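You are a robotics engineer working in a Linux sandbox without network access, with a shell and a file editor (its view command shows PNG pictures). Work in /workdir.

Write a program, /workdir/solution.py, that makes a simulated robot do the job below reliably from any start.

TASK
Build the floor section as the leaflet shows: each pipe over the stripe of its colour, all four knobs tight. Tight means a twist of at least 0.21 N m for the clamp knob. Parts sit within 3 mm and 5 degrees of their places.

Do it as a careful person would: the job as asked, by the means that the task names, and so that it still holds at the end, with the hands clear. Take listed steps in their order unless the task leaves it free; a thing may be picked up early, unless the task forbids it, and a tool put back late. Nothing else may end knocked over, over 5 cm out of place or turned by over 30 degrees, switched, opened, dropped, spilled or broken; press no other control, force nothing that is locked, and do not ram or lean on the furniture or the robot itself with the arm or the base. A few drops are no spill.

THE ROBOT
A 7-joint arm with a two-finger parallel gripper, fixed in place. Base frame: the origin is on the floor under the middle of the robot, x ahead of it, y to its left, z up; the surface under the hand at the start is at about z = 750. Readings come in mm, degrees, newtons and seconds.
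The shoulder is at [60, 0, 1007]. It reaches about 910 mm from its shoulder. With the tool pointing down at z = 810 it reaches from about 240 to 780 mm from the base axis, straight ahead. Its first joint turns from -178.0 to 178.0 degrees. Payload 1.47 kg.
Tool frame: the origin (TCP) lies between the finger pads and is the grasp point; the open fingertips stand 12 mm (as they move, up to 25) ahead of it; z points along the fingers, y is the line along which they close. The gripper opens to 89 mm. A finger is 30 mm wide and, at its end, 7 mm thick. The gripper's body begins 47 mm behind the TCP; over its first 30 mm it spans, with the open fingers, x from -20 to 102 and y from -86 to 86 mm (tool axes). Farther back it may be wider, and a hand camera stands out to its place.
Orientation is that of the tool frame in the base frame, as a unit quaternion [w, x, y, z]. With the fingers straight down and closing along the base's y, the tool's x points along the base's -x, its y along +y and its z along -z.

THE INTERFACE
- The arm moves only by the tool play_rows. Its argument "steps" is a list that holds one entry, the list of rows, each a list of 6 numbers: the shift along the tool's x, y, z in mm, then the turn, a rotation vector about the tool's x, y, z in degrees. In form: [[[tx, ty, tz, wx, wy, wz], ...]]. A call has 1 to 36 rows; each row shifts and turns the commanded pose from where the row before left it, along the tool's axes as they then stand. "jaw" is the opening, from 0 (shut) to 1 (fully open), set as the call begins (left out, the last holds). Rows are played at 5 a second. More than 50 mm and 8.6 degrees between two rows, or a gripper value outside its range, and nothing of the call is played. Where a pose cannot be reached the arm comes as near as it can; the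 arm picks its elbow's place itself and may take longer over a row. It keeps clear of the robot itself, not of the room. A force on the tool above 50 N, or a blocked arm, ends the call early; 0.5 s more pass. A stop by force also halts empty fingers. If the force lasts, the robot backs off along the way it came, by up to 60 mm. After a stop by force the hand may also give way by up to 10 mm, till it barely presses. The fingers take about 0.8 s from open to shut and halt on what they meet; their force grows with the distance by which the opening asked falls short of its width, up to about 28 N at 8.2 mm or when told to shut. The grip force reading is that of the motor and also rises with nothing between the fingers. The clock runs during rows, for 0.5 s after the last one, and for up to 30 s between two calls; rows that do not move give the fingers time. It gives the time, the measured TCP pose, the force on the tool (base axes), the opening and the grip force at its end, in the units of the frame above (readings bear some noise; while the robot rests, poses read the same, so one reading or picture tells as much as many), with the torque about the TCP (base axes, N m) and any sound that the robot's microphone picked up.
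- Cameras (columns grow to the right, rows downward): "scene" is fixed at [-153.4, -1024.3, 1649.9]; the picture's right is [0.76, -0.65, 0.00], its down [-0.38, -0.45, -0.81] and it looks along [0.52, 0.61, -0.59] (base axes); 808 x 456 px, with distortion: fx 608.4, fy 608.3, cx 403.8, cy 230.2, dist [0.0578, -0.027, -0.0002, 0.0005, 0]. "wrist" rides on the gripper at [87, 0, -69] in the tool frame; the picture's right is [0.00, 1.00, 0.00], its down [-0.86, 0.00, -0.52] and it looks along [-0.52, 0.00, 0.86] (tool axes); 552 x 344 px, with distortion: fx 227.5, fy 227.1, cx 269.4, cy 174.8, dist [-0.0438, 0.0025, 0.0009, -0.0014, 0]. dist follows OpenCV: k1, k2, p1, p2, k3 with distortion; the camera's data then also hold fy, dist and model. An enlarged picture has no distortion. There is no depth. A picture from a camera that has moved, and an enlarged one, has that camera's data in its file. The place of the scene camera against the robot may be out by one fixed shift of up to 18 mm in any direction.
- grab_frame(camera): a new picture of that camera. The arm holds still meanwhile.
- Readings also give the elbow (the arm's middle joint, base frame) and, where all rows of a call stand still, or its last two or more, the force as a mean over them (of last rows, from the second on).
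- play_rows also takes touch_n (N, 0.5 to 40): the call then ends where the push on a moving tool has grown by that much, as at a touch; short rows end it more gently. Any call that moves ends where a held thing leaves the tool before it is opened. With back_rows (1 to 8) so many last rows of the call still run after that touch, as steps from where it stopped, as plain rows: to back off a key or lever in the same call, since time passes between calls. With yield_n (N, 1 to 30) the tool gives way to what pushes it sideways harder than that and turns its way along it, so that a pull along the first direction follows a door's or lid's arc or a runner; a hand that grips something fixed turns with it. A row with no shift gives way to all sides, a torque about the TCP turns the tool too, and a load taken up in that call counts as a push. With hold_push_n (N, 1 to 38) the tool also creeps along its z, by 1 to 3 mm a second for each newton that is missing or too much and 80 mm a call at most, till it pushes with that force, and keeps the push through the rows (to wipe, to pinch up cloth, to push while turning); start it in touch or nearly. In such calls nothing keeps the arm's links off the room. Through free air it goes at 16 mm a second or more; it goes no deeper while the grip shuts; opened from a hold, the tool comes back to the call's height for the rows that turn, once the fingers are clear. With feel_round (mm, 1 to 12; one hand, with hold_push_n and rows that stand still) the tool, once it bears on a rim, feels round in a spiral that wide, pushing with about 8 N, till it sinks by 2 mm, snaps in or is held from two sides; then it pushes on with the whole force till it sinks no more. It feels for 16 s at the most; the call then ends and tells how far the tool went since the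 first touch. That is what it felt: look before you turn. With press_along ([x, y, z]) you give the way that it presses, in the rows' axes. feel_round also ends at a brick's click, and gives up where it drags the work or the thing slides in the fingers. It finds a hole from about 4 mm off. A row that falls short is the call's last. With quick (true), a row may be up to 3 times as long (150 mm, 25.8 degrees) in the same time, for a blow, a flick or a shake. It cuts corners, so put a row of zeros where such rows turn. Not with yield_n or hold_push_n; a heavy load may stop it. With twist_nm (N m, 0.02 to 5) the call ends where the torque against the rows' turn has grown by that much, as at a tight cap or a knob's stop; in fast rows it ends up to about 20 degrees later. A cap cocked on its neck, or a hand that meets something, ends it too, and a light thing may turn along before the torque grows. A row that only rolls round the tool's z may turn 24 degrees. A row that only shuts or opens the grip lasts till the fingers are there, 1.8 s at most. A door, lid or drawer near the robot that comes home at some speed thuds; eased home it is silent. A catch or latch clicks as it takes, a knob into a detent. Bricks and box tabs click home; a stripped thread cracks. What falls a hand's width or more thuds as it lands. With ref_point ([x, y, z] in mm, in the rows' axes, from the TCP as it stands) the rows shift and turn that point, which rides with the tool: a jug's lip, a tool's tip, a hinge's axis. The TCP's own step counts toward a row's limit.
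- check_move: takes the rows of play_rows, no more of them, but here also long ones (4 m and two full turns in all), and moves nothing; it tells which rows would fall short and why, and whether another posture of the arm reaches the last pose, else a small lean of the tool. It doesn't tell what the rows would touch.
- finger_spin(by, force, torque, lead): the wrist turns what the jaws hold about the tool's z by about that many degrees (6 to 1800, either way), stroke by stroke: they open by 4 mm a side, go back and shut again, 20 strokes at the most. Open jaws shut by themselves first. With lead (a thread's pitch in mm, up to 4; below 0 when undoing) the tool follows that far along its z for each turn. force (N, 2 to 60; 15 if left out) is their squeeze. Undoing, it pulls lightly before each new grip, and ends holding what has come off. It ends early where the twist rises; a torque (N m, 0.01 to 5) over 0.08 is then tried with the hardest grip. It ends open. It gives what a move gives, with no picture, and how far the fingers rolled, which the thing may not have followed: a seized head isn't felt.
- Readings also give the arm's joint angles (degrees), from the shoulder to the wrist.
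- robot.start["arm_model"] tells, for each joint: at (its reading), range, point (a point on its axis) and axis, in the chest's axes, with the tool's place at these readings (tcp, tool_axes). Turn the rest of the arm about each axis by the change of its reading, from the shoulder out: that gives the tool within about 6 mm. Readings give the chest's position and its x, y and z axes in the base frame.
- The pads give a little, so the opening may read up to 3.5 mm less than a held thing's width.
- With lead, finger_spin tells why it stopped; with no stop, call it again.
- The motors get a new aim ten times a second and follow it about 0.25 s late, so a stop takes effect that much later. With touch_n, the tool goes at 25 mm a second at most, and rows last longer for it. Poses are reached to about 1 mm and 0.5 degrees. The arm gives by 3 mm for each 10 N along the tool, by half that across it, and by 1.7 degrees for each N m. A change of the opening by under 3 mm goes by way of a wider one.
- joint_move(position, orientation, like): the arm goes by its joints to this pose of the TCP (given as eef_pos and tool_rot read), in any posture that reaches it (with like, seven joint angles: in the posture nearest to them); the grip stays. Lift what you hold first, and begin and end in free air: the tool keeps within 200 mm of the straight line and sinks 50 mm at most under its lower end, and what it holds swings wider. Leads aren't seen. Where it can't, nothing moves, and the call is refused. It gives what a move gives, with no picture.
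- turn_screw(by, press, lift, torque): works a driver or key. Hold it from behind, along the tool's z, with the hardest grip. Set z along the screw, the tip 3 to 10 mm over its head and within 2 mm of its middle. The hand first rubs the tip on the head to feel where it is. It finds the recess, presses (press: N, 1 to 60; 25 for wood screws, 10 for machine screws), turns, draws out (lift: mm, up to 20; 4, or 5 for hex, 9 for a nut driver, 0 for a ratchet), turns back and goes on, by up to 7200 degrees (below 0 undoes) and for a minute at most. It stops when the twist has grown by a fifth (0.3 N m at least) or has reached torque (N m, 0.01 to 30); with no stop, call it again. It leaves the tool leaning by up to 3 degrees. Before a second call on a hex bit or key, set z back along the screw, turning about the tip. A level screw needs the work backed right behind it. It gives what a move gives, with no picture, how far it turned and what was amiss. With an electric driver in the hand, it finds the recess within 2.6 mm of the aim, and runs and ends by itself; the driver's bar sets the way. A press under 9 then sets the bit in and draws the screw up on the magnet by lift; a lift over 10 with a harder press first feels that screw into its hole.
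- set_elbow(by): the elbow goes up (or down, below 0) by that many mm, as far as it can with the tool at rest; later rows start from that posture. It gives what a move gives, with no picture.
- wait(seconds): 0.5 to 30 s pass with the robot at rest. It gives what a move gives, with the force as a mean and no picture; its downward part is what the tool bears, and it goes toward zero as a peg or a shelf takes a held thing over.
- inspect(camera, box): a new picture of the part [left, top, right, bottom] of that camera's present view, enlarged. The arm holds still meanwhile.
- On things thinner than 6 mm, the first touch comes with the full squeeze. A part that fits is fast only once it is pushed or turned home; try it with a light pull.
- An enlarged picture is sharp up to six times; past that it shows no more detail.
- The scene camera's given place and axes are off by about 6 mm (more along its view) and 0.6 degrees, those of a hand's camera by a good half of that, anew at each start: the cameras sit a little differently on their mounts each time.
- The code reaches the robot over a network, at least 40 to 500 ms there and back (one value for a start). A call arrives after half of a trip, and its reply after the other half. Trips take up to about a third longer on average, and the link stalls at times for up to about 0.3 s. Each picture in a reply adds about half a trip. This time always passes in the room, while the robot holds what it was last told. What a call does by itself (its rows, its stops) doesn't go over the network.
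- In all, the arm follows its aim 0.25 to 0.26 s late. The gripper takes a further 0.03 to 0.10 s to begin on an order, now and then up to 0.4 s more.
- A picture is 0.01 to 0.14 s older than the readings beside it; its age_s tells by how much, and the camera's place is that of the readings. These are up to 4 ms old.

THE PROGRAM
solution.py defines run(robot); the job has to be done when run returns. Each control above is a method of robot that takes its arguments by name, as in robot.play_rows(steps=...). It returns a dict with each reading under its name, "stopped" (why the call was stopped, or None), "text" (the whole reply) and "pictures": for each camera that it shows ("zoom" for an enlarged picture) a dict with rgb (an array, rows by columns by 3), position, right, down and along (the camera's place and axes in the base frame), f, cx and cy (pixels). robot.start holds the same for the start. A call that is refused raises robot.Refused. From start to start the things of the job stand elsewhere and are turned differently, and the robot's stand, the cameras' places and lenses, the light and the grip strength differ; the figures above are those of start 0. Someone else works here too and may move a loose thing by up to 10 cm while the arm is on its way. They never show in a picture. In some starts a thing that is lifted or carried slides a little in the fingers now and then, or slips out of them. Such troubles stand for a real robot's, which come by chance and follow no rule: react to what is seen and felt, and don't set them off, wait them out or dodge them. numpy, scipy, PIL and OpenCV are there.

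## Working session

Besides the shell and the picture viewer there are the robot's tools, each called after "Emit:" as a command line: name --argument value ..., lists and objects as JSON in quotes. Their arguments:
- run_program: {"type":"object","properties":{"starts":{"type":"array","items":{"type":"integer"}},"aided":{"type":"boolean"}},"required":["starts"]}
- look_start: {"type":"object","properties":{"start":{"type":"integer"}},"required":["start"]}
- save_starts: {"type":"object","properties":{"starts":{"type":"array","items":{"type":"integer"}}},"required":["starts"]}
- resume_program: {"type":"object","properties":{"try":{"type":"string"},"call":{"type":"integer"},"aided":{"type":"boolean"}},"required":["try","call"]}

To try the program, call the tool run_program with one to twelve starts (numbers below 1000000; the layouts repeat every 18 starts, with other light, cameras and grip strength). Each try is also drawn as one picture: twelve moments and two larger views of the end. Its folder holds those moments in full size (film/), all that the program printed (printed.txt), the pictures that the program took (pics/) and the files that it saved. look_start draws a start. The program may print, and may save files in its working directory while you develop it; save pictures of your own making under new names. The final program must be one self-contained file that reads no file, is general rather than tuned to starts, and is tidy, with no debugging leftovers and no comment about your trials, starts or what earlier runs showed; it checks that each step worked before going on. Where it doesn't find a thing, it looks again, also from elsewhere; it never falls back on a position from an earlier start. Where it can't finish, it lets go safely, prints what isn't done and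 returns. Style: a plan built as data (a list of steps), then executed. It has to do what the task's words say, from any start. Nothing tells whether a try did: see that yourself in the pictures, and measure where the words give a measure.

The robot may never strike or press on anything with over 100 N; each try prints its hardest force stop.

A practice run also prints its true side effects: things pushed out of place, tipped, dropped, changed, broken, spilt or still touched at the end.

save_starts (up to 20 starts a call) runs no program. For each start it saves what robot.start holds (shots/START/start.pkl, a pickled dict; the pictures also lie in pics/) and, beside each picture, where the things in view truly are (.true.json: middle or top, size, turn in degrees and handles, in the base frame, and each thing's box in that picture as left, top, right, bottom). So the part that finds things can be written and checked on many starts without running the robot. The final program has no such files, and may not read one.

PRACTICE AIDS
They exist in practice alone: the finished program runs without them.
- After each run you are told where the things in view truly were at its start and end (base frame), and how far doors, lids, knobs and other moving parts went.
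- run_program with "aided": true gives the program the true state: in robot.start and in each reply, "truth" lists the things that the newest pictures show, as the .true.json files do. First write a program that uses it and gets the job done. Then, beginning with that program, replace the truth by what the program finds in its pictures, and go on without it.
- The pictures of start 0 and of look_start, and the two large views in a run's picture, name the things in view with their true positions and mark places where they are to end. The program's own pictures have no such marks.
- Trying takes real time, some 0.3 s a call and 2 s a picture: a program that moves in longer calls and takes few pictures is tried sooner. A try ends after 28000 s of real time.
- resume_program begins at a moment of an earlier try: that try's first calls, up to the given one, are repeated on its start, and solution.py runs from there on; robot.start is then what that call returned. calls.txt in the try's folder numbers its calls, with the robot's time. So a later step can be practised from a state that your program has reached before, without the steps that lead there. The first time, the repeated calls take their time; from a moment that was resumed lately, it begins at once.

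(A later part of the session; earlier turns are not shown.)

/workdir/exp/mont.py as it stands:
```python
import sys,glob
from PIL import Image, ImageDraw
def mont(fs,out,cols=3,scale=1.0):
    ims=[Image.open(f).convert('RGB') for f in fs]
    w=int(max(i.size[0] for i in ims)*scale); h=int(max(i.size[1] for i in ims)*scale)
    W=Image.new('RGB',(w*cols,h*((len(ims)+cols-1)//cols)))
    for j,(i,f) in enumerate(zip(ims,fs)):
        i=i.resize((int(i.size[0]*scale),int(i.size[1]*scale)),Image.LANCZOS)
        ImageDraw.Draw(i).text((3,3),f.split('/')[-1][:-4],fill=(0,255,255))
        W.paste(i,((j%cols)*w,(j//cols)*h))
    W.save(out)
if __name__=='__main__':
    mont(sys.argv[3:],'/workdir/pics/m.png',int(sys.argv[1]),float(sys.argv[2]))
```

Emit:
run_program --starts '[0,1,16]' --aided true

```text
start 0: the program ran to its end; ended at 44 s after 36 calls; force stops 0; side effects: none; picture: runs/007_start0/film.png
truly, at the start (base frame, mm): floor section base middle [568.0, -47.0, 808.0], turned -85.0 degrees; fluted dowel middle [420.0, 187.0, 770.0], turned 3.0 degrees; fluted dowel middle [442.0, 423.0, 770.0], turned -107.0 degrees; fluted dowel middle [760.0, 332.0, 770.0], turned -59.0 degrees; fluted dowel middle [492.0, 447.0, 770.0], turned 45.0 degrees; fluted dowel middle [474.0, 250.0, 770.0], turned 153.0 degrees; fluted dowel middle [555.0, 413.0, 770.0], turned -50.0 degrees; notched joist middle [542.0, 167.0, 781.0], turned -86.0 degrees; pipe guard middle [486.0, -413.0, 759.0], turned -95.0 degrees; notched joist middle [643.0, 257.0, 781.0], turned 78.0 degrees; pipe guard middle [647.0, -545.0, 759.0], turned 123.0 degrees; notched joist middle [615.0, 341.0, 781.0], turned -92.0 degrees; pipe guard middle [468.0,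 -507.0, 759.0], turned 6.0 degrees; red pipe middle [350.0, -45.0, 766.0], turned -90.0 degrees; blue pipe middle [396.0, -45.0, 766.0], turned -90.0 degrees; floor batten middle [516.0, -256.0, 759.0], turned -4.0 degrees
truly, at the end (base frame, mm): floor section base middle [568.0, -47.0, 808.0], turned -85.0 degrees; fluted dowel middle [420.0, 187.0, 770.0], turned 3.0 degrees; fluted dowel middle [442.0, 423.0, 770.0], turned -107.0 degrees; fluted dowel middle [760.0, 332.0, 770.0], turned -59.0 degrees; fluted dowel middle [492.0, 447.0, 770.0], turned 45.0 degrees; fluted dowel middle [474.0, 250.0, 770.0], turned 153.0 degrees; fluted dowel middle [555.0, 413.0, 770.0], turned -50.0 degrees; notched joist middle [542.0, 167.0, 781.0], turned -86.0 degrees; pipe guard middle [486.0, -413.0, 759.0], turned -95.0 degrees; notched joist middle [643.0, 257.0, 781.0], turned 78.0 degrees; pipe guard middle [647.0, -545.0, 759.0], turned 123.0 degrees; notched joist middle [615.0, 341.0, 781.0], turned -92.0 degrees; pipe guard middle [468.0, -507.0, 759.0], turned 6.0 degrees; red pipe middle [350.0, -45.0, 766.0], turned -90.0 degrees; blue pipe middle [396.0, -45.0, 766.0], turned -90.0 degrees; floor batten middle [516.0, -256.0, 759.0], turned -4.0 degrees
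noik [ 635. -487. 1035.]

start 1: the program ran to its end; ended at 54 s after 36 calls; force stops 0; side effects: none; picture: runs/007_start1/film.png
truly, at the start (base frame, mm): floor section base middle [499.0, -110.0, 808.0], turned 90.0 degrees; fluted dowel middle [217.0, 127.0, 770.0], turned -100.0 degrees; fluted dowel middle [294.0, 356.0, 770.0], turned -5.0 degrees; fluted dowel middle [376.0, -116.0, 770.0], turned -79.0 degrees; fluted dowel middle [336.0, -18.0, 770.0], turned 15.0 degrees; fluted dowel middle [301.0, 428.0, 770.0], turned -19.0 degrees; fluted dowel middle [229.0, 275.0, 770.0], turned 160.0 degrees; notched joist middle [409.0, 128.0, 781.0], turned -85.0 degrees; pipe guard middle [664.0, -425.0, 759.0], turned -81.0 degrees; notched joist middle [471.0, 223.0, 781.0], turned -89.0 degrees; pipe guard middle [413.0, -502.0, 759.0], turned 62.0 degrees; notched joist middle [539.0, 390.0, 781.0], turned -42.0 degrees; pipe guard middle [279.0, -508.0, 759.0], turned 137.0 degrees; red pipe middle [250.0, -95.0, 766.0], turned -90.0 degrees; blue pipe middle [296.0, -95.0, 766.0], turned -90.0 degrees; floor batten middle [415.0, -303.0, 759.0], turned 0.0 degrees
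truly, at the end (base frame, mm): floor section base middle [499.0, -110.0, 808.0], turned 90.0 degrees; fluted dowel middle [217.0, 127.0, 770.0], turned -100.0 degrees; fluted dowel middle [294.0, 356.0, 770.0], turned -5.0 degrees; fluted dowel middle [376.0, -116.0, 770.0], turned -79.0 degrees; fluted dowel middle [336.0, -18.0, 770.0], turned 15.0 degrees; fluted dowel middle [301.0, 428.0, 770.0], turned -19.0 degrees; fluted dowel middle [229.0, 275.0, 770.0], turned 160.0 degrees; notched joist middle [409.0, 128.0, 781.0], turned -85.0 degrees; pipe guard middle [664.0, -425.0, 759.0], turned -81.0 degrees; notched joist middle [471.0, 223.0, 781.0], turned -89.0 degrees; pipe guard middle [413.0, -502.0, 759.0], turned 62.0 degrees; notched joist middle [539.0, 390.0, 781.0], turned -42.0 degrees; pipe guard middle [279.0, -508.0, 759.0], turned 137.0 degrees; red pipe middle [250.0, -95.0, 766.0], turned -90.0 degrees; blue pipe middle [296.0, -95.0, 766.0], turned -90.0 degrees; floor batten middle [415.0, -303.0, 759.0], turned 0.0 degrees
noik [ 635. -550. 1035.]
noik [ 598. -550. 1023.]

start 16: the program ran to its end; ended at 47 s after 36 calls; force stops 0; side effects: none; picture: runs/007_start16/film.png
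truly, at the start (base frame, mm): floor section base middle [496.0, 20.0, 808.0], turned -95.0 degrees; fluted dowel middle [360.0, 252.0, 755.0], turned 141.0 degrees; fluted dowel middle [474.0, 468.0, 770.0], turned -112.0 degrees; fluted dowel middle [428.0, 302.0, 770.0], turned 139.0 degrees; fluted dowel middle [456.0, 511.0, 770.0], turned 120.0 degrees; fluted dowel middle [377.0, 238.0, 770.0], turned 179.0 degrees; fluted dowel middle [272.0, 202.0, 770.0], turned -175.0 degrees; notched joist middle [567.0, 225.0, 781.0], turned 94.0 degrees; pipe guard middle [385.0, -462.0, 759.0], turned 50.0 degrees; notched joist middle [618.0, 294.0, 781.0], turned -90.0 degrees; pipe guard middle [521.0, -414.0, 759.0], turned 140.0 degrees; notched joist middle [466.0, 351.0, 781.0], turned -92.0 degrees; pipe guard middle [715.0, -393.0, 759.0], turned 137.0 degrees; red pipe middle [307.0, 16.0, 766.0], turned -90.0 degrees; blue pipe middle [353.0, 16.0, 766.0], turned -90.0 degrees; floor batten middle [450.0, -200.0, 759.0], turned 2.0 degrees
truly, at the end (base frame, mm): floor section base middle [496.0, 20.0, 808.0], turned -95.0 degrees; fluted dowel middle [360.0, 252.0, 755.0], turned 141.0 degrees; fluted dowel middle [474.0, 468.0, 770.0], turned -112.0 degrees; fluted dowel middle [428.0, 302.0, 770.0], turned 139.0 degrees; fluted dowel middle [456.0, 511.0, 770.0], turned 120.0 degrees; fluted dowel middle [377.0, 238.0, 770.0], turned 179.0 degrees; fluted dowel middle [272.0, 202.0, 770.0], turned -175.0 degrees; notched joist middle [567.0, 225.0, 781.0], turned 94.0 degrees; pipe guard middle [385.0, -462.0, 759.0], turned 50.0 degrees; notched joist middle [618.0, 294.0, 781.0], turned -90.0 degrees; pipe guard middle [521.0, -414.0, 759.0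], turned 140.0 degrees; notched joist middle [466.0, 351.0, 781.0], turned -92.0 degrees; pipe guard middle [715.0, -393.0, 759.0], turned 137.0 degrees; red pipe middle [307.0, 16.0, 766.0], turned -90.0 degrees; blue pipe middle [353.0, 16.0, 766.0], turned -90.0 degrees; floor batten middle [450.0, -200.0, 759.0], turned 2.0 degrees
noik [ 615.  480. 1035.]
```

```bash
cd /workdir; R=$(ls -d runs/* | tail -1); echo $R; cat runs/00[789]*/printed.txt | cut -c1-200; python3 exp/mont.py 4 0.75 $(ls $R/pics/*zoom.png)
```

```text
runs/007_start16
noik [ 635. -487. 1035.]
noik [ 635. -550. 1035.]
noik [ 598. -550. 1023.]
noik [ 615.  480. 1035.]
```

View /workdir/pics/m.png

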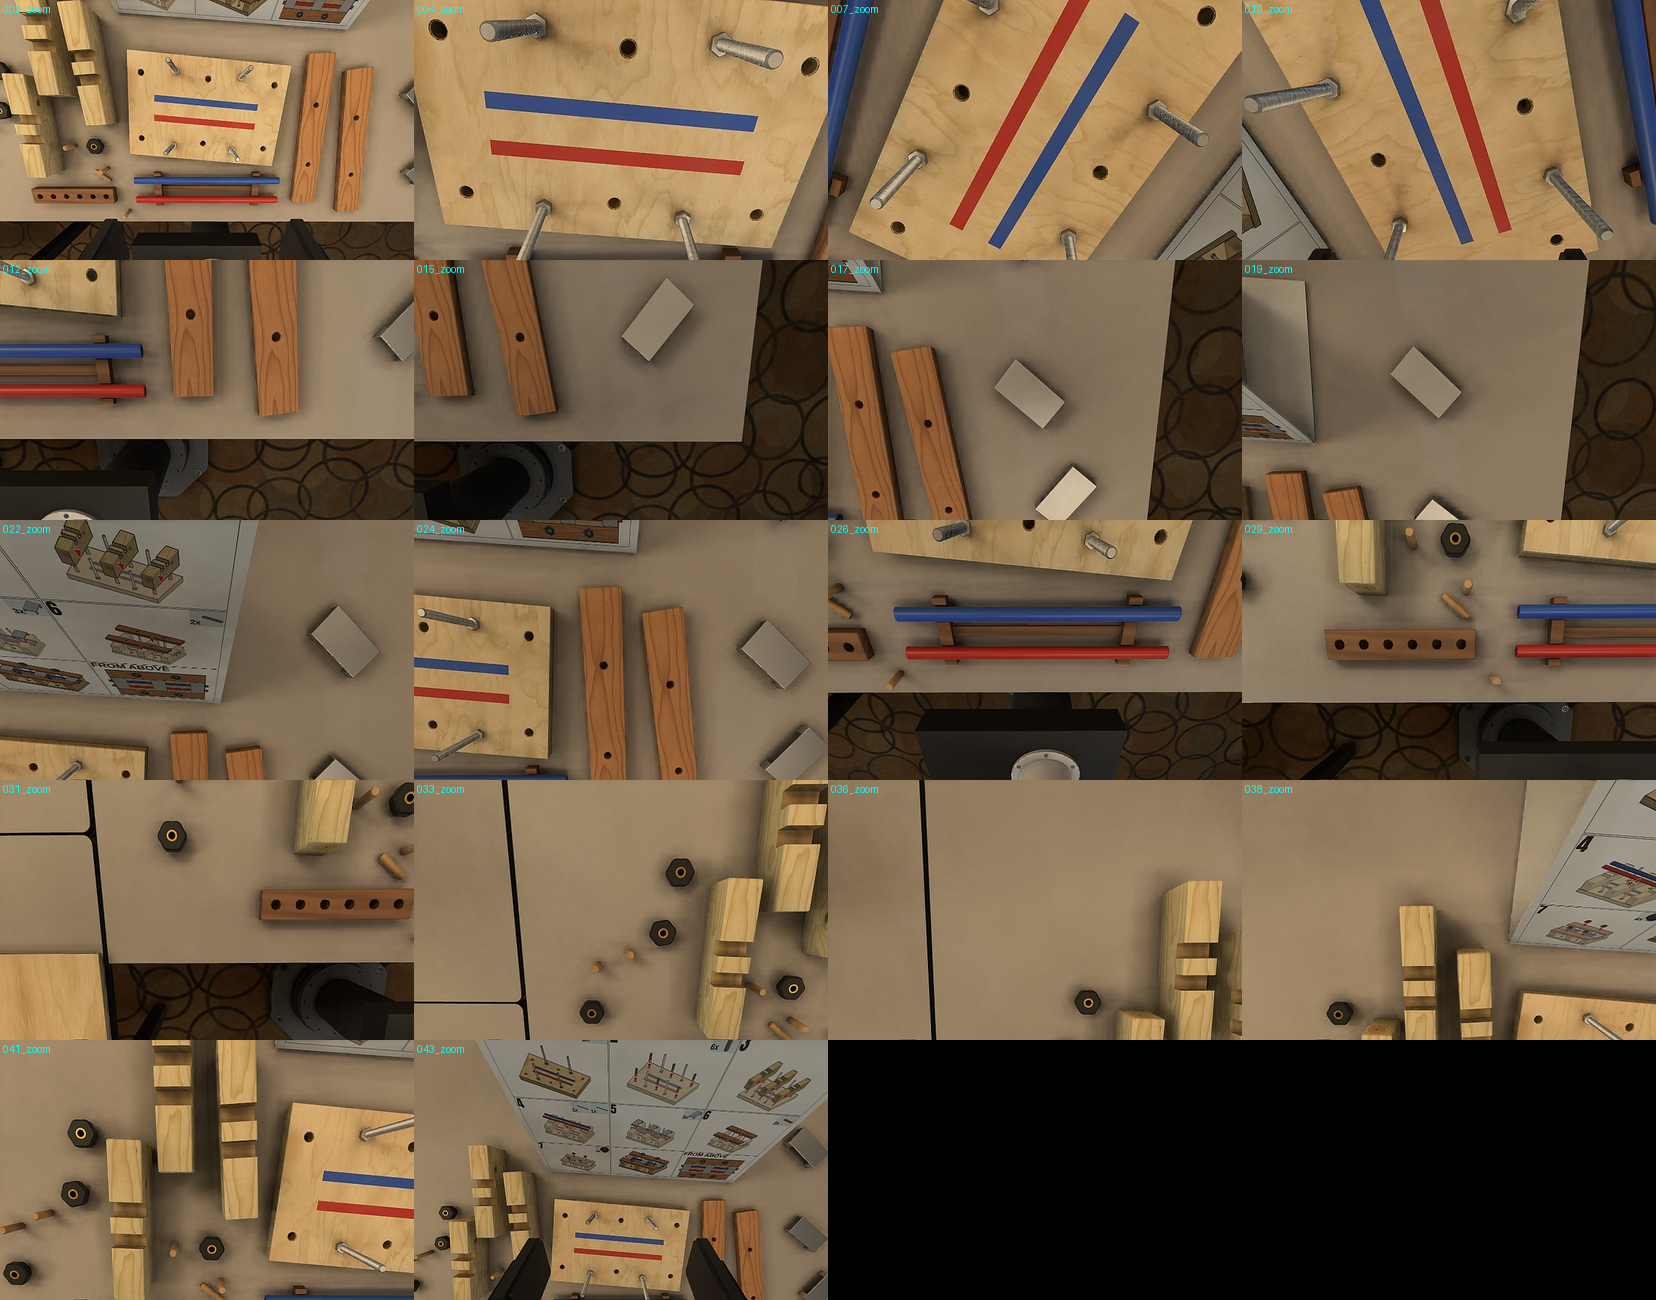

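Emit:
run_program --starts '[2,3,4,5,6,7,8,9,10,11,14,15]' --aided true

```text
start 2: the program ran to its end; ended at 42 s after 36 calls; force stops 0; side effects: none; picture: runs/008_start2/film.png
truly, at the start (base frame, mm): floor section base middle [444.0, 74.0, 808.0], turned -83.0 degrees; fluted dowel middle [217.0, 221.0, 770.0], turned -33.0 degrees; fluted dowel middle [361.0, 332.0, 770.0], turned -45.0 degrees; fluted dowel middle [342.0, 377.0, 770.0], turned 73.0 degrees; fluted dowel middle [248.0, 247.0, 770.0], turned 27.0 degrees; fluted dowel middle [501.0, 539.0, 770.0], turned -37.0 degrees; fluted dowel middle [348.0, 437.0, 770.0], turned 111.0 degrees; notched joist middle [460.0, 278.0, 781.0], turned -89.0 degrees; pipe guard middle [312.0, -421.0, 759.0], turned 144.0 degrees; notched joist middle [554.0, 348.0, 781.0], turned -90.0 degrees; pipe guard middle [464.0, -402.0, 759.0], turned 13.0 degrees; notched joist middle [479.0, 422.0, 781.0], turned -97.0 degrees; pipe guard middle [733.0, -341.0, 759.0], turned 58.0 degrees; red pipe middle [250.0, 55.0, 766.0], turned -90.0 degrees; blue pipe middle [296.0, 55.0, 766.0], turned -90.0 degrees; floor batten middle [396.0, -149.0, 759.0], turned 0.0 degrees
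truly, at the end (base frame, mm): floor section base middle [444.0, 74.0, 808.0], turned -83.0 degrees; fluted dowel middle [217.0, 221.0, 770.0], turned -33.0 degrees; fluted dowel middle [361.0, 332.0, 770.0], turned -45.0 degrees; fluted dowel middle [342.0, 377.0, 770.0], turned 73.0 degrees; fluted dowel middle [248.0, 247.0, 770.0], turned 27.0 degrees; fluted dowel middle [501.0, 539.0, 770.0], turned -37.0 degrees; fluted dowel middle [348.0, 437.0, 770.0], turned 111.0 degrees; notched joist middle [460.0, 278.0, 781.0], turned -89.0 degrees; pipe guard middle [312.0, -421.0, 759.0], turned 144.0 degrees; notched joist middle [554.0, 348.0, 781.0], turned -90.0 degrees; pipe guard middle [464.0, -402.0, 759.0], turned 13.0 degrees; notched joist middle [479.0, 422.0, 781.0], turned -97.0 degrees; pipe guard middle [733.0, -341.0, 759.0], turned 58.0 degrees; red pipe middle [250.0, 55.0, 766.0], turned -90.0 degrees; blue pipe middle [296.0, 55.0, 766.0], turned -90.0 degrees; floor batten middle [396.0, -149.0, 759.0], turned 0.0 degrees
noik [ 615.  534. 1035.]

start 3: the program ran to its end; ended at 60 s after 36 calls; force stops 0; side effects: none; picture: runs/008_start3/film.png
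truly, at the start (base frame, mm): floor section base middle [438.0, 15.0, 808.0], turned -92.0 degrees; fluted dowel middle [330.0, 264.0, 770.0], turned -110.0 degrees; fluted dowel middle [583.0, 216.0, 770.0], turned -6.0 degrees; fluted dowel middle [480.0, 467.0, 770.0], turned -130.0 degrees; fluted dowel middle [327.0, 198.0, 770.0], turned -124.0 degrees; fluted dowel middle [195.0, 81.0, 770.0], turned -130.0 degrees; fluted dowel middle [297.0, 331.0, 770.0], turned -53.0 degrees; notched joist middle [453.0, 229.0, 781.0], turned -82.0 degrees; pipe guard middle [319.0, -439.0, 759.0], turned -103.0 degrees; notched joist middle [609.0, 484.0, 781.0], turned -74.0 degrees; pipe guard middle [438.0, -398.0, 759.0], turned -91.0 degrees; notched joist middle [501.0, 387.0, 781.0], turned -82.0 degrees; pipe guard middle [613.0, -382.0, 759.0], turned 22.0 degrees; red pipe middle [244.0, 9.0, 766.0], turned -93.0 degrees; blue pipe middle [290.0, 6.0, 766.0], turned -93.0 degrees; floor batten middle [370.0, -202.0, 759.0], turned 0.0 degrees
truly, at the end (base frame, mm): floor section base middle [438.0, 15.0, 808.0], turned -92.0 degrees; fluted dowel middle [330.0, 264.0, 770.0], turned -110.0 degrees; fluted dowel middle [583.0, 216.0, 770.0], turned -6.0 degrees; fluted dowel middle [480.0, 467.0, 770.0], turned -130.0 degrees; fluted dowel middle [327.0, 198.0, 770.0], turned -124.0 degrees; fluted dowel middle [195.0, 81.0, 770.0], turned -130.0 degrees; fluted dowel middle [297.0, 331.0, 770.0], turned -53.0 degrees; notched joist middle [453.0, 229.0, 781.0], turned -82.0 degrees; pipe guard middle [319.0, -439.0, 759.0], turned -103.0 degrees; notched joist middle [609.0, 484.0, 781.0], turned -74.0 degrees; pipe guard middle [438.0, -398.0,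 759.0], turned -91.0 degrees; notched joist middle [501.0, 387.0, 781.0], turned -82.0 degrees; pipe guard middle [613.0, -382.0, 759.0], turned 22.0 degrees; red pipe middle [244.0, 9.0, 766.0], turned -93.0 degrees; blue pipe middle [290.0, 6.0, 766.0], turned -93.0 degrees; floor batten middle [370.0, -202.0, 759.0], turned 0.0 degrees
noik [ 615.  475. 1035.]

start 4: the program ran to its end; ended at 44 s after 36 calls; force stops 0; side effects: none; picture: runs/008_start4/film.png
truly, at the start (base frame, mm): floor section base middle [427.0, 64.0, 808.0], turned -90.0 degrees; fluted dowel middle [218.0, 304.0, 770.0], turned -35.0 degrees; fluted dowel middle [237.0, 521.0, 770.0], turned -123.0 degrees; fluted dowel middle [213.0, 352.0, 770.0], turned -49.0 degrees; fluted dowel middle [285.0, 483.0, 770.0], turned -7.0 degrees; fluted dowel middle [222.0, 558.0, 770.0], turned -79.0 degrees; fluted dowel middle [556.0, 185.0, 770.0], turned 16.0 degrees; notched joist middle [465.0, 287.0, 781.0], turned -89.0 degrees; pipe guard middle [290.0, -358.0, 759.0], turned -163.0 degrees; notched joist middle [486.0, 349.0, 781.0], turned -86.0 degrees; pipe guard middle [383.0, -415.0, 759.0], turned 170.0 degrees; notched joist middle [510.0, 488.0, 781.0], turned 76.0 degrees; pipe guard middle [637.0, -359.0, 759.0], turned 57.0 degrees; red pipe middle [205.0, -45.0, 758.0], turned -92.0 degrees; blue pipe middle [296.0, 55.0, 766.0], turned -90.0 degrees; floor batten middle [413.0, -165.0, 759.0], turned 1.0 degrees
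truly, at the end (base frame, mm): floor section base middle [427.0, 64.0, 808.0], turned -90.0 degrees; fluted dowel middle [218.0, 304.0, 770.0], turned -35.0 degrees; fluted dowel middle [237.0, 521.0, 770.0], turned -123.0 degrees; fluted dowel middle [213.0, 352.0, 770.0], turned -49.0 degrees; fluted dowel middle [285.0, 483.0, 770.0], turned -7.0 degrees; fluted dowel middle [222.0, 558.0, 770.0], turned -79.0 degrees; fluted dowel middle [556.0, 185.0, 770.0], turned 16.0 degrees; notched joist middle [465.0, 287.0, 781.0], turned -89.0 degrees; pipe guard middle [290.0, -358.0, 759.0], turned -163.0 degrees; notched joist middle [486.0, 349.0, 781.0], turned -86.0 degrees; pipe guard middle [383.0, -415.0, 759.0], turned 170.0 degrees; notched joist middle [510.0, 488.0, 781.0], turned 76.0 degrees; pipe guard middle [637.0, -359.0, 759.0], turned 57.0 degrees; red pipe middle [205.0, -45.0, 758.0], turned -92.0 degrees; blue pipe middle [296.0, 55.0, 766.0], turned -90.0 degrees; floor batten middle [413.0, -165.0, 759.0], turned 1.0 degrees
noik [ 615.  524. 1035.]

start 5: the program ran to its end; ended at 53 s after 36 calls; force stops 0; side effects: none; picture: runs/008_start5/film.png
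truly, at the start (base frame, mm): floor section base middle [547.0, 16.0, 808.0], turned 84.0 degrees; fluted dowel middle [441.0, 403.0, 770.0], turned 50.0 degrees; fluted dowel middle [360.0, 467.0, 770.0], turned 119.0 degrees; fluted dowel middle [399.0, 448.0, 770.0], turned -105.0 degrees; fluted dowel middle [436.0, 375.0, 770.0], turned -16.0 degrees; fluted dowel middle [421.0, 342.0, 770.0], turned -25.0 degrees; fluted dowel middle [371.0, 545.0, 770.0], turned 75.0 degrees; notched joist middle [577.0, 221.0, 781.0], turned -92.0 degrees; pipe guard middle [656.0, -397.0, 759.0], turned -63.0 degrees; notched joist middle [618.0, 311.0, 781.0], turned 97.0 degrees; pipe guard middle [519.0, -359.0, 759.0], turned -30.0 degrees; notched joist middle [565.0, 393.0, 781.0], turned -89.0 degrees; pipe guard middle [731.0, -266.0, 759.0], turned -35.0 degrees; red pipe middle [341.0, 8.0, 766.0], turned -84.0 degrees; blue pipe middle [387.0, 12.0, 766.0], turned -84.0 degrees; floor batten middle [488.0, -233.0, 759.0], turned 5.0 degrees
truly, at the end (base frame, mm): floor section base middle [547.0, 16.0, 808.0], turned 84.0 degrees; fluted dowel middle [441.0, 403.0, 770.0], turned 50.0 degrees; fluted dowel middle [360.0, 467.0, 770.0], turned 119.0 degrees; fluted dowel middle [399.0, 448.0, 770.0], turned -105.0 degrees; fluted dowel middle [436.0, 375.0, 770.0], turned -16.0 degrees; fluted dowel middle [421.0, 342.0, 770.0], turned -25.0 degrees; fluted dowel middle [371.0, 545.0, 770.0], turned 75.0 degrees; notched joist middle [577.0, 221.0, 781.0], turned -92.0 degrees; pipe guard middle [656.0, -397.0, 759.0], turned -63.0 degrees; notched joist middle [618.0, 311.0, 781.0], turned 97.0 degrees; pipe guard middle [519.0, -359.0, 759.0], turned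 -30.0 degrees; notched joist middle [565.0, 393.0, 781.0], turned -89.0 degrees; pipe guard middle [731.0, -266.0, 759.0], turned -35.0 degrees; red pipe middle [341.0, 8.0, 766.0], turned -84.0 degrees; blue pipe middle [387.0, 12.0, 766.0], turned -84.0 degrees; floor batten middle [488.0, -233.0, 759.0], turned 5.0 degrees
noik [ 615.  476. 1035.]

start 6: the program ran to its end; ended at 61 s after 36 calls; force stops 0; side effects: none; picture: runs/008_start6/film.png
truly, at the start (base frame, mm): floor section base middle [473.0, 42.0, 808.0], turned -89.0 degrees; fluted dowel middle [246.0, 440.0, 770.0], turned 158.0 degrees; fluted dowel middle [514.0, 434.0, 770.0], turned -128.0 degrees; fluted dowel middle [352.0, 439.0, 770.0], turned 118.0 degrees; fluted dowel middle [319.0, 194.0, 770.0], turned 60.0 degrees; fluted dowel middle [216.0, 103.0, 770.0], turned 118.0 degrees; fluted dowel middle [308.0, 306.0, 770.0], turned 123.0 degrees; notched joist middle [465.0, 237.0, 781.0], turned -89.0 degrees; pipe guard middle [269.0, -398.0, 759.0], turned -72.0 degrees; notched joist middle [463.0, 318.0, 781.0], turned -80.0 degrees; pipe guard middle [400.0, -445.0, 759.0], turned -170.0 degrees; notched joist middle [318.0, 511.0, 781.0], turned -85.0 degrees; pipe guard middle [618.0, -430.0, 759.0], turned 119.0 degrees; red pipe middle [268.0, -6.0, 766.0], turned -92.0 degrees; blue pipe middle [314.0, -7.0, 766.0], turned -92.0 degrees; floor batten middle [393.0, -217.0, 759.0], turned 0.0 degrees
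truly, at the end (base frame, mm): floor section base middle [473.0, 42.0, 808.0], turned -89.0 degrees; fluted dowel middle [246.0, 440.0, 770.0], turned 158.0 degrees; fluted dowel middle [514.0, 434.0, 770.0], turned -128.0 degrees; fluted dowel middle [352.0, 439.0, 770.0], turned 118.0 degrees; fluted dowel middle [319.0, 194.0, 770.0], turned 60.0 degrees; fluted dowel middle [216.0, 103.0, 770.0], turned 118.0 degrees; fluted dowel middle [308.0, 306.0, 770.0], turned 123.0 degrees; notched joist middle [465.0, 237.0, 781.0], turned -89.0 degrees; pipe guard middle [269.0, -398.0, 759.0], turned -72.0 degrees; notched joist middle [463.0, 318.0, 781.0], turned -80.0 degrees; pipe guard middle [400.0, -445.0, 759.0], turned -170.0 degrees; notched joist middle [318.0, 511.0, 781.0], turned -85.0 degrees; pipe guard middle [618.0, -430.0, 759.0], turned 119.0 degrees; red pipe middle [268.0, -6.0, 766.0], turned -92.0 degrees; blue pipe middle [314.0, -7.0, 766.0], turned -92.0 degrees; floor batten middle [393.0, -217.0, 759.0], turned 0.0 degrees
noik [ 615.  502. 1035.]

start 7: the program ran to its end; ended at 51 s after 37 calls; force stops 0; side effects: none; picture: runs/008_start7/film.png
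truly, at the start (base frame, mm): floor section base middle [434.0, -11.0, 808.0], turned -91.0 degrees; fluted dowel middle [363.0, 165.0, 770.0], turned 68.0 degrees; fluted dowel middle [336.0, 378.0, 770.0], turned -79.0 degrees; fluted dowel middle [318.0, 265.0, 770.0], turned -16.0 degrees; fluted dowel middle [464.0, 364.0, 770.0], turned 15.0 degrees; fluted dowel middle [365.0, 372.0, 770.0], turned 137.0 degrees; fluted dowel middle [301.0, 194.0, 770.0], turned -23.0 degrees; notched joist middle [498.0, 251.0, 781.0], turned -88.0 degrees; pipe guard middle [723.0, -272.0, 759.0], turned 64.0 degrees; notched joist middle [465.0, 315.0, 781.0], turned -91.0 degrees; pipe guard middle [323.0, -475.0, 759.0], turned -28.0 degrees; notched joist middle [616.0, 458.0, 781.0], turned 54.0 degrees; pipe guard middle [547.0, -378.0, 759.0], turned -139.0 degrees; red pipe middle [252.0, 4.0, 766.0], turned -92.0 degrees; blue pipe middle [298.0, 2.0, 766.0], turned -92.0 degrees; floor batten middle [415.0, -203.0, 759.0], turned 0.0 degrees
truly, at the end (base frame, mm): floor section base middle [434.0, -11.0, 808.0], turned -91.0 degrees; fluted dowel middle [363.0, 165.0, 770.0], turned 68.0 degrees; fluted dowel middle [336.0, 378.0, 770.0], turned -79.0 degrees; fluted dowel middle [318.0, 265.0, 770.0], turned -16.0 degrees; fluted dowel middle [464.0, 364.0, 770.0], turned 15.0 degrees; fluted dowel middle [365.0, 372.0, 770.0], turned 137.0 degrees; fluted dowel middle [301.0, 194.0, 770.0], turned -23.0 degrees; notched joist middle [498.0, 251.0, 781.0], turned -88.0 degrees; pipe guard middle [723.0, -272.0, 759.0], turned 64.0 degrees; notched joist middle [465.0, 315.0, 781.0], turned -91.0 degrees; pipe guard middle [323.0, -475.0, 759.0], turned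 -28.0 degrees; notched joist middle [616.0, 458.0, 781.0], turned 54.0 degrees; pipe guard middle [547.0, -378.0, 759.0], turned -139.0 degrees; red pipe middle [252.0, 4.0, 766.0], turned -92.0 degrees; blue pipe middle [298.0, 2.0, 766.0], turned -92.0 degrees; floor batten middle [415.0, -203.0, 759.0], turned 0.0 degrees
refused [ 235. -251. 1035.] it found no way there; nothing moved
noik [ 635. -451. 1035.]

start 8: the program ran to its end; ended at 51 s after 36 calls; force stops 0; side effects: none; picture: runs/008_start8/film.png
truly, at the start (base frame, mm): floor section base middle [531.0, -93.0, 808.0], turned -85.0 degrees; fluted dowel middle [274.0, 279.0, 770.0], turned -121.0 degrees; fluted dowel middle [307.0, 107.0, 770.0], turned -11.0 degrees; fluted dowel middle [602.0, 147.0, 770.0], turned 17.0 degrees; fluted dowel middle [426.0, 292.0, 770.0], turned -66.0 degrees; fluted dowel middle [438.0, 428.0, 770.0], turned -160.0 degrees; fluted dowel middle [559.0, 413.0, 770.0], turned 151.0 degrees; notched joist middle [461.0, 132.0, 781.0], turned -95.0 degrees; pipe guard middle [424.0, -608.0, 759.0], turned 41.0 degrees; notched joist middle [548.0, 205.0, 781.0], turned -97.0 degrees; pipe guard middle [537.0, -530.0, 759.0], turned -161.0 degrees; notched joist middle [651.0, 338.0, 781.0], turned 77.0 degrees; pipe guard middle [685.0, -395.0, 759.0], turned 60.0 degrees; red pipe middle [296.0, -78.0, 766.0], turned -99.0 degrees; blue pipe middle [342.0, -85.0, 766.0], turned -99.0 degrees; floor batten middle [439.0, -314.0, 759.0], turned -1.0 degrees
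truly, at the end (base frame, mm): floor section base middle [531.0, -93.0, 808.0], turned -85.0 degrees; fluted dowel middle [274.0, 279.0, 770.0], turned -121.0 degrees; fluted dowel middle [307.0, 107.0, 770.0], turned -11.0 degrees; fluted dowel middle [602.0, 147.0, 770.0], turned 17.0 degrees; fluted dowel middle [426.0, 292.0, 770.0], turned -66.0 degrees; fluted dowel middle [438.0, 428.0, 770.0], turned -160.0 degrees; fluted dowel middle [559.0, 413.0, 770.0], turned 151.0 degrees; notched joist middle [461.0, 132.0, 781.0], turned -95.0 degrees; pipe guard middle [424.0, -608.0, 759.0], turned 41.0 degrees; notched joist middle [548.0, 205.0, 781.0], turned -97.0 degrees; pipe guard middle [537.0, -530.0, 759.0], turned -161.0 degrees; notched joist middle [651.0, 338.0, 781.0], turned 77.0 degrees; pipe guard middle [685.0, -395.0, 759.0], turned 60.0 degrees; red pipe middle [296.0, -78.0, 766.0], turned -99.0 degrees; blue pipe middle [342.0, -85.0, 766.0], turned -99.0 degrees; floor batten middle [439.0, -314.0, 759.0], turned -1.0 degrees
noik [ 635. -533. 1035.]
noik [ 598. -533. 1023.]

start 9: the program ran to its end; ended at 43 s after 34 calls; force stops 0; side effects: none; picture: runs/008_start9/film.png
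truly, at the start (base frame, mm): floor section base middle [467.0, 146.0, 808.0], turned -88.0 degrees; fluted dowel middle [418.0, 423.0, 770.0], turned -169.0 degrees; fluted dowel middle [551.0, 673.0, 770.0], turned -48.0 degrees; fluted dowel middle [328.0, 572.0, 770.0], turned 153.0 degrees; fluted dowel middle [209.0, 440.0, 770.0], turned 78.0 degrees; fluted dowel middle [614.0, 527.0, 770.0], turned -34.0 degrees; fluted dowel middle [301.0, 610.0, 770.0], turned 21.0 degrees; notched joist middle [551.0, 397.0, 781.0], turned -94.0 degrees; pipe guard middle [310.0, -285.0, 759.0], turned 89.0 degrees; notched joist middle [520.0, 479.0, 781.0], turned -94.0 degrees; pipe guard middle [465.0, -279.0, 759.0], turned 9.0 degrees; notched joist middle [465.0, 543.0, 781.0], turned -90.0 degrees; pipe guard middle [611.0, -325.0, 759.0], turned 114.0 degrees; red pipe middle [275.0, 167.0, 766.0], turned -91.0 degrees; blue pipe middle [321.0, 166.0, 766.0], turned -91.0 degrees; floor batten middle [403.0, -49.0, 759.0], turned 0.0 degrees
truly, at the end (base frame, mm): floor section base middle [467.0, 146.0, 808.0], turned -88.0 degrees; fluted dowel middle [418.0, 423.0, 770.0], turned -169.0 degrees; fluted dowel middle [551.0, 673.0, 770.0], turned -48.0 degrees; fluted dowel middle [328.0, 572.0, 770.0], turned 153.0 degrees; fluted dowel middle [209.0, 440.0, 770.0], turned 78.0 degrees; fluted dowel middle [614.0, 527.0, 770.0], turned -34.0 degrees; fluted dowel middle [301.0, 610.0, 770.0], turned 21.0 degrees; notched joist middle [551.0, 397.0, 781.0], turned -94.0 degrees; pipe guard middle [310.0, -285.0, 759.0], turned 89.0 degrees; notched joist middle [520.0, 479.0, 781.0], turned -94.0 degrees; pipe guard middle [465.0, -279.0, 759.0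], turned 9.0 degrees; notched joist middle [465.0, 543.0, 781.0], turned -90.0 degrees; pipe guard middle [611.0, -325.0, 759.0], turned 114.0 degrees; red pipe middle [275.0, 167.0, 766.0], turned -91.0 degrees; blue pipe middle [321.0, 166.0, 766.0], turned -91.0 degrees; floor batten middle [403.0, -49.0, 759.0], turned 0.0 degrees
noik [ 455.  606. 1035.]
noik [ 615.  606. 1035.]
noik [ 578.  606. 1023.]
noik [ 544.  606. 1006.]

start 10: the program ran to its end; ended at 55 s after 36 calls; force stops 0; side effects: none; picture: runs/008_start10/film.png
truly, at the start (base frame, mm): floor section base middle [556.0, 131.0, 808.0], turned -90.0 degrees; fluted dowel middle [380.0, 585.0, 770.0], turned 49.0 degrees; fluted dowel middle [307.0, 350.0, 770.0], turned -115.0 degrees; fluted dowel middle [320.0, 386.0, 770.0], turned -16.0 degrees; fluted dowel middle [433.0, 616.0, 770.0], turned 174.0 degrees; fluted dowel middle [460.0, 391.0, 770.0], turned -25.0 degrees; fluted dowel middle [362.0, 305.0, 770.0], turned 147.0 degrees; notched joist middle [571.0, 333.0, 781.0], turned -99.0 degrees; pipe guard middle [420.0, -329.0, 759.0], turned -75.0 degrees; notched joist middle [666.0, 431.0, 781.0], turned 90.0 degrees; pipe guard middle [521.0, -342.0, 759.0], turned -157.0 degrees; notched joist middle [656.0, 514.0, 781.0], turned -79.0 degrees; pipe guard middle [747.0, -265.0, 759.0], turned -111.0 degrees; red pipe middle [334.0, 123.0, 766.0], turned -95.0 degrees; blue pipe middle [380.0, 119.0, 766.0], turned -95.0 degrees; floor batten middle [499.0, -104.0, 759.0], turned -1.0 degrees
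truly, at the end (base frame, mm): floor section base middle [556.0, 131.0, 808.0], turned -90.0 degrees; fluted dowel middle [380.0, 585.0, 770.0], turned 49.0 degrees; fluted dowel middle [307.0, 350.0, 770.0], turned -115.0 degrees; fluted dowel middle [320.0, 386.0, 770.0], turned -16.0 degrees; fluted dowel middle [433.0, 616.0, 770.0], turned 174.0 degrees; fluted dowel middle [460.0, 391.0, 770.0], turned -25.0 degrees; fluted dowel middle [362.0, 305.0, 770.0], turned 147.0 degrees; notched joist middle [571.0, 333.0, 781.0], turned -99.0 degrees; pipe guard middle [420.0, -329.0, 759.0], turned -75.0 degrees; notched joist middle [666.0, 431.0, 781.0], turned 90.0 degrees; pipe guard middle [521.0, -342.0, 759.0], turned -157.0 degrees; notched joist middle [656.0, 514.0, 781.0], turned -79.0 degrees; pipe guard middle [747.0, -265.0, 759.0], turned -111.0 degrees; red pipe middle [334.0, 123.0, 766.0], turned -95.0 degrees; blue pipe middle [380.0, 119.0, 766.0], turned -95.0 degrees; floor batten middle [499.0, -104.0, 759.0], turned -1.0 degrees
noik [ 455.  591. 1035.]
noik [ 615.  591. 1035.]
noik [ 578.  591. 1023.]

start 11: the program ran to its end; ended at 42 s after 36 calls; force stops 0; side effects: none; picture: runs/008_start11/film.png
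truly, at the start (base frame, mm): floor section base middle [503.0, 107.0, 808.0], turned -93.0 degrees; fluted dowel middle [407.0, 590.0, 770.0], turned 3.0 degrees; fluted dowel middle [404.0, 558.0, 770.0], turned -5.0 degrees; fluted dowel middle [359.0, 318.0, 770.0], turned -81.0 degrees; fluted dowel middle [441.0, 294.0, 770.0], turned -2.0 degrees; fluted dowel middle [656.0, 583.0, 770.0], turned 5.0 degrees; fluted dowel middle [268.0, 250.0, 770.0], turned -150.0 degrees; notched joist middle [504.0, 348.0, 781.0], turned -94.0 degrees; pipe guard middle [402.0, -269.0, 759.0], turned 95.0 degrees; notched joist middle [484.0, 421.0, 781.0], turned -86.0 degrees; pipe guard middle [464.0, -385.0, 759.0], turned -25.0 degrees; notched joist middle [492.0, 504.0, 781.0], turned -91.0 degrees; pipe guard middle [782.0, -163.0, 759.0], turned 168.0 degrees; red pipe middle [300.0, 105.0, 766.0], turned -90.0 degrees; blue pipe middle [346.0, 105.0, 766.0], turned -90.0 degrees; floor batten middle [449.0, -105.0, 759.0], turned -3.0 degrees
truly, at the end (base frame, mm): floor section base middle [503.0, 107.0, 808.0], turned -93.0 degrees; fluted dowel middle [407.0, 590.0, 770.0], turned 3.0 degrees; fluted dowel middle [404.0, 558.0, 770.0], turned -5.0 degrees; fluted dowel middle [359.0, 318.0, 770.0], turned -81.0 degrees; fluted dowel middle [441.0, 294.0, 770.0], turned -2.0 degrees; fluted dowel middle [656.0, 583.0, 770.0], turned 5.0 degrees; fluted dowel middle [268.0, 250.0, 770.0], turned -150.0 degrees; notched joist middle [504.0, 348.0, 781.0], turned -94.0 degrees; pipe guard middle [402.0, -269.0, 759.0], turned 95.0 degrees; notched joist middle [484.0, 421.0, 781.0], turned -86.0 degrees; pipe guard middle [464.0, -385.0, 759.0], turned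 -25.0 degrees; notched joist middle [492.0, 504.0, 781.0], turned -91.0 degrees; pipe guard middle [782.0, -163.0, 759.0], turned 168.0 degrees; red pipe middle [300.0, 105.0, 766.0], turned -90.0 degrees; blue pipe middle [346.0, 105.0, 766.0], turned -90.0 degrees; floor batten middle [449.0, -105.0, 759.0], turned -3.0 degrees
noik [ 615.  567. 1035.]
noik [ 578.  567. 1023.]

start 14: the program ran to its end; ended at 53 s after 36 calls; force stops 0; side effects: none; picture: runs/008_start14/film.png
truly, at the start (base frame, mm): floor section base middle [477.0, -50.0, 808.0], turned -91.0 degrees; fluted dowel middle [332.0, 157.0, 770.0], turned -22.0 degrees; fluted dowel middle [293.0, 417.0, 770.0], turned 21.0 degrees; fluted dowel middle [295.0, 148.0, 770.0], turned 174.0 degrees; fluted dowel middle [307.0, 373.0, 770.0], turned -44.0 degrees; fluted dowel middle [427.0, 132.0, 770.0], turned -49.0 degrees; fluted dowel middle [196.0, 208.0, 770.0], turned 27.0 degrees; notched joist middle [465.0, 187.0, 781.0], turned -89.0 degrees; pipe guard middle [278.0, -446.0, 759.0], turned -145.0 degrees; notched joist middle [533.0, 253.0, 781.0], turned -93.0 degrees; pipe guard middle [493.0, -435.0, 759.0], turned 72.0 degrees; notched joist middle [551.0, 375.0, 781.0], turned -91.0 degrees; pipe guard middle [554.0, -530.0, 759.0], turned 1.0 degrees; red pipe middle [240.0, -50.0, 766.0], turned -91.0 degrees; blue pipe middle [286.0, -50.0, 766.0], turned -91.0 degrees; floor batten middle [381.0, -261.0, 759.0], turned -3.0 degrees
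truly, at the end (base frame, mm): floor section base middle [477.0, -50.0, 808.0], turned -91.0 degrees; fluted dowel middle [332.0, 157.0, 770.0], turned -22.0 degrees; fluted dowel middle [293.0, 417.0, 770.0], turned 21.0 degrees; fluted dowel middle [295.0, 148.0, 770.0], turned 174.0 degrees; fluted dowel middle [307.0, 373.0, 770.0], turned -44.0 degrees; fluted dowel middle [427.0, 132.0, 770.0], turned -49.0 degrees; fluted dowel middle [196.0, 208.0, 770.0], turned 27.0 degrees; notched joist middle [465.0, 187.0, 781.0], turned -89.0 degrees; pipe guard middle [278.0, -446.0, 759.0], turned -145.0 degrees; notched joist middle [533.0, 253.0, 781.0], turned -93.0 degrees; pipe guard middle [493.0, -435.0, 759.0], turned 72.0 degrees; notched joist middle [551.0, 375.0, 781.0], turned -91.0 degrees; pipe guard middle [554.0, -530.0, 759.0], turned 1.0 degrees; red pipe middle [240.0, -50.0, 766.0], turned -91.0 degrees; blue pipe middle [286.0, -50.0, 766.0], turned -91.0 degrees; floor batten middle [381.0, -261.0, 759.0], turned -3.0 degrees
noik [ 635. -490. 1035.]

start 15: the program ran to its end; ended at 59 s after 36 calls; force stops 0; side effects: none; picture: runs/008_start15/film.png
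truly, at the start (base frame, mm): floor section base middle [445.0, 57.0, 808.0], turned -88.0 degrees; fluted dowel middle [637.0, 433.0, 770.0], turned -23.0 degrees; fluted dowel middle [381.0, 242.0, 770.0], turned 139.0 degrees; fluted dowel middle [256.0, 490.0, 770.0], turned 101.0 degrees; fluted dowel middle [219.0, 290.0, 770.0], turned -33.0 degrees; fluted dowel middle [382.0, 517.0, 770.0], turned -162.0 degrees; fluted dowel middle [300.0, 546.0, 770.0], turned -87.0 degrees; notched joist middle [459.0, 296.0, 781.0], turned -87.0 degrees; pipe guard middle [242.0, -290.0, 759.0], turned 8.0 degrees; notched joist middle [531.0, 379.0, 781.0], turned -86.0 degrees; pipe guard middle [309.0, -411.0, 759.0], turned -45.0 degrees; notched joist middle [465.0, 443.0, 781.0], turned -90.0 degrees; pipe guard middle [596.0, -342.0, 759.0], turned -168.0 degrees; red pipe middle [246.0, 78.0, 766.0], turned -85.0 degrees; blue pipe middle [292.0, 82.0, 766.0], turned -85.0 degrees; floor batten middle [370.0, -152.0, 759.0], turned -1.0 degrees
truly, at the end (base frame, mm): floor section base middle [445.0, 57.0, 808.0], turned -88.0 degrees; fluted dowel middle [637.0, 433.0, 770.0], turned -23.0 degrees; fluted dowel middle [381.0, 242.0, 770.0], turned 139.0 degrees; fluted dowel middle [256.0, 490.0, 770.0], turned 101.0 degrees; fluted dowel middle [219.0, 290.0, 770.0], turned -33.0 degrees; fluted dowel middle [382.0, 517.0, 770.0], turned -162.0 degrees; fluted dowel middle [300.0, 546.0, 770.0], turned -87.0 degrees; notched joist middle [459.0, 296.0, 781.0], turned -87.0 degrees; pipe guard middle [242.0, -290.0, 759.0], turned 8.0 degrees; notched joist middle [531.0, 379.0, 781.0], turned -86.0 degrees; pipe guard middle [309.0, -411.0, 759.0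], turned -45.0 degrees; notched joist middle [465.0, 443.0, 781.0], turned -90.0 degrees; pipe guard middle [596.0, -342.0, 759.0], turned -168.0 degrees; red pipe middle [246.0, 78.0, 766.0], turned -85.0 degrees; blue pipe middle [292.0, 82.0, 766.0], turned -85.0 degrees; floor batten middle [370.0, -152.0, 759.0], turned -1.0 degrees
noik [ 615.  517. 1035.]
```

```bash
cd /workdir; ls -d runs/*; df -h . | tail -1
```

```text
runs/002_start1
runs/003_start0
runs/004_start0
runs/005_start0
runs/006_start0
runs/007_start0
runs/007_start1
runs/007_start16
runs/008_start10
runs/008_start11
runs/008_start14
runs/008_start15
runs/008_start2
runs/008_start3
runs/008_start4
runs/008_start5
runs/008_start6
runs/008_start7
runs/008_start8
runs/008_start9
/dev/vda        252G  1.6G   80G   2% /
```

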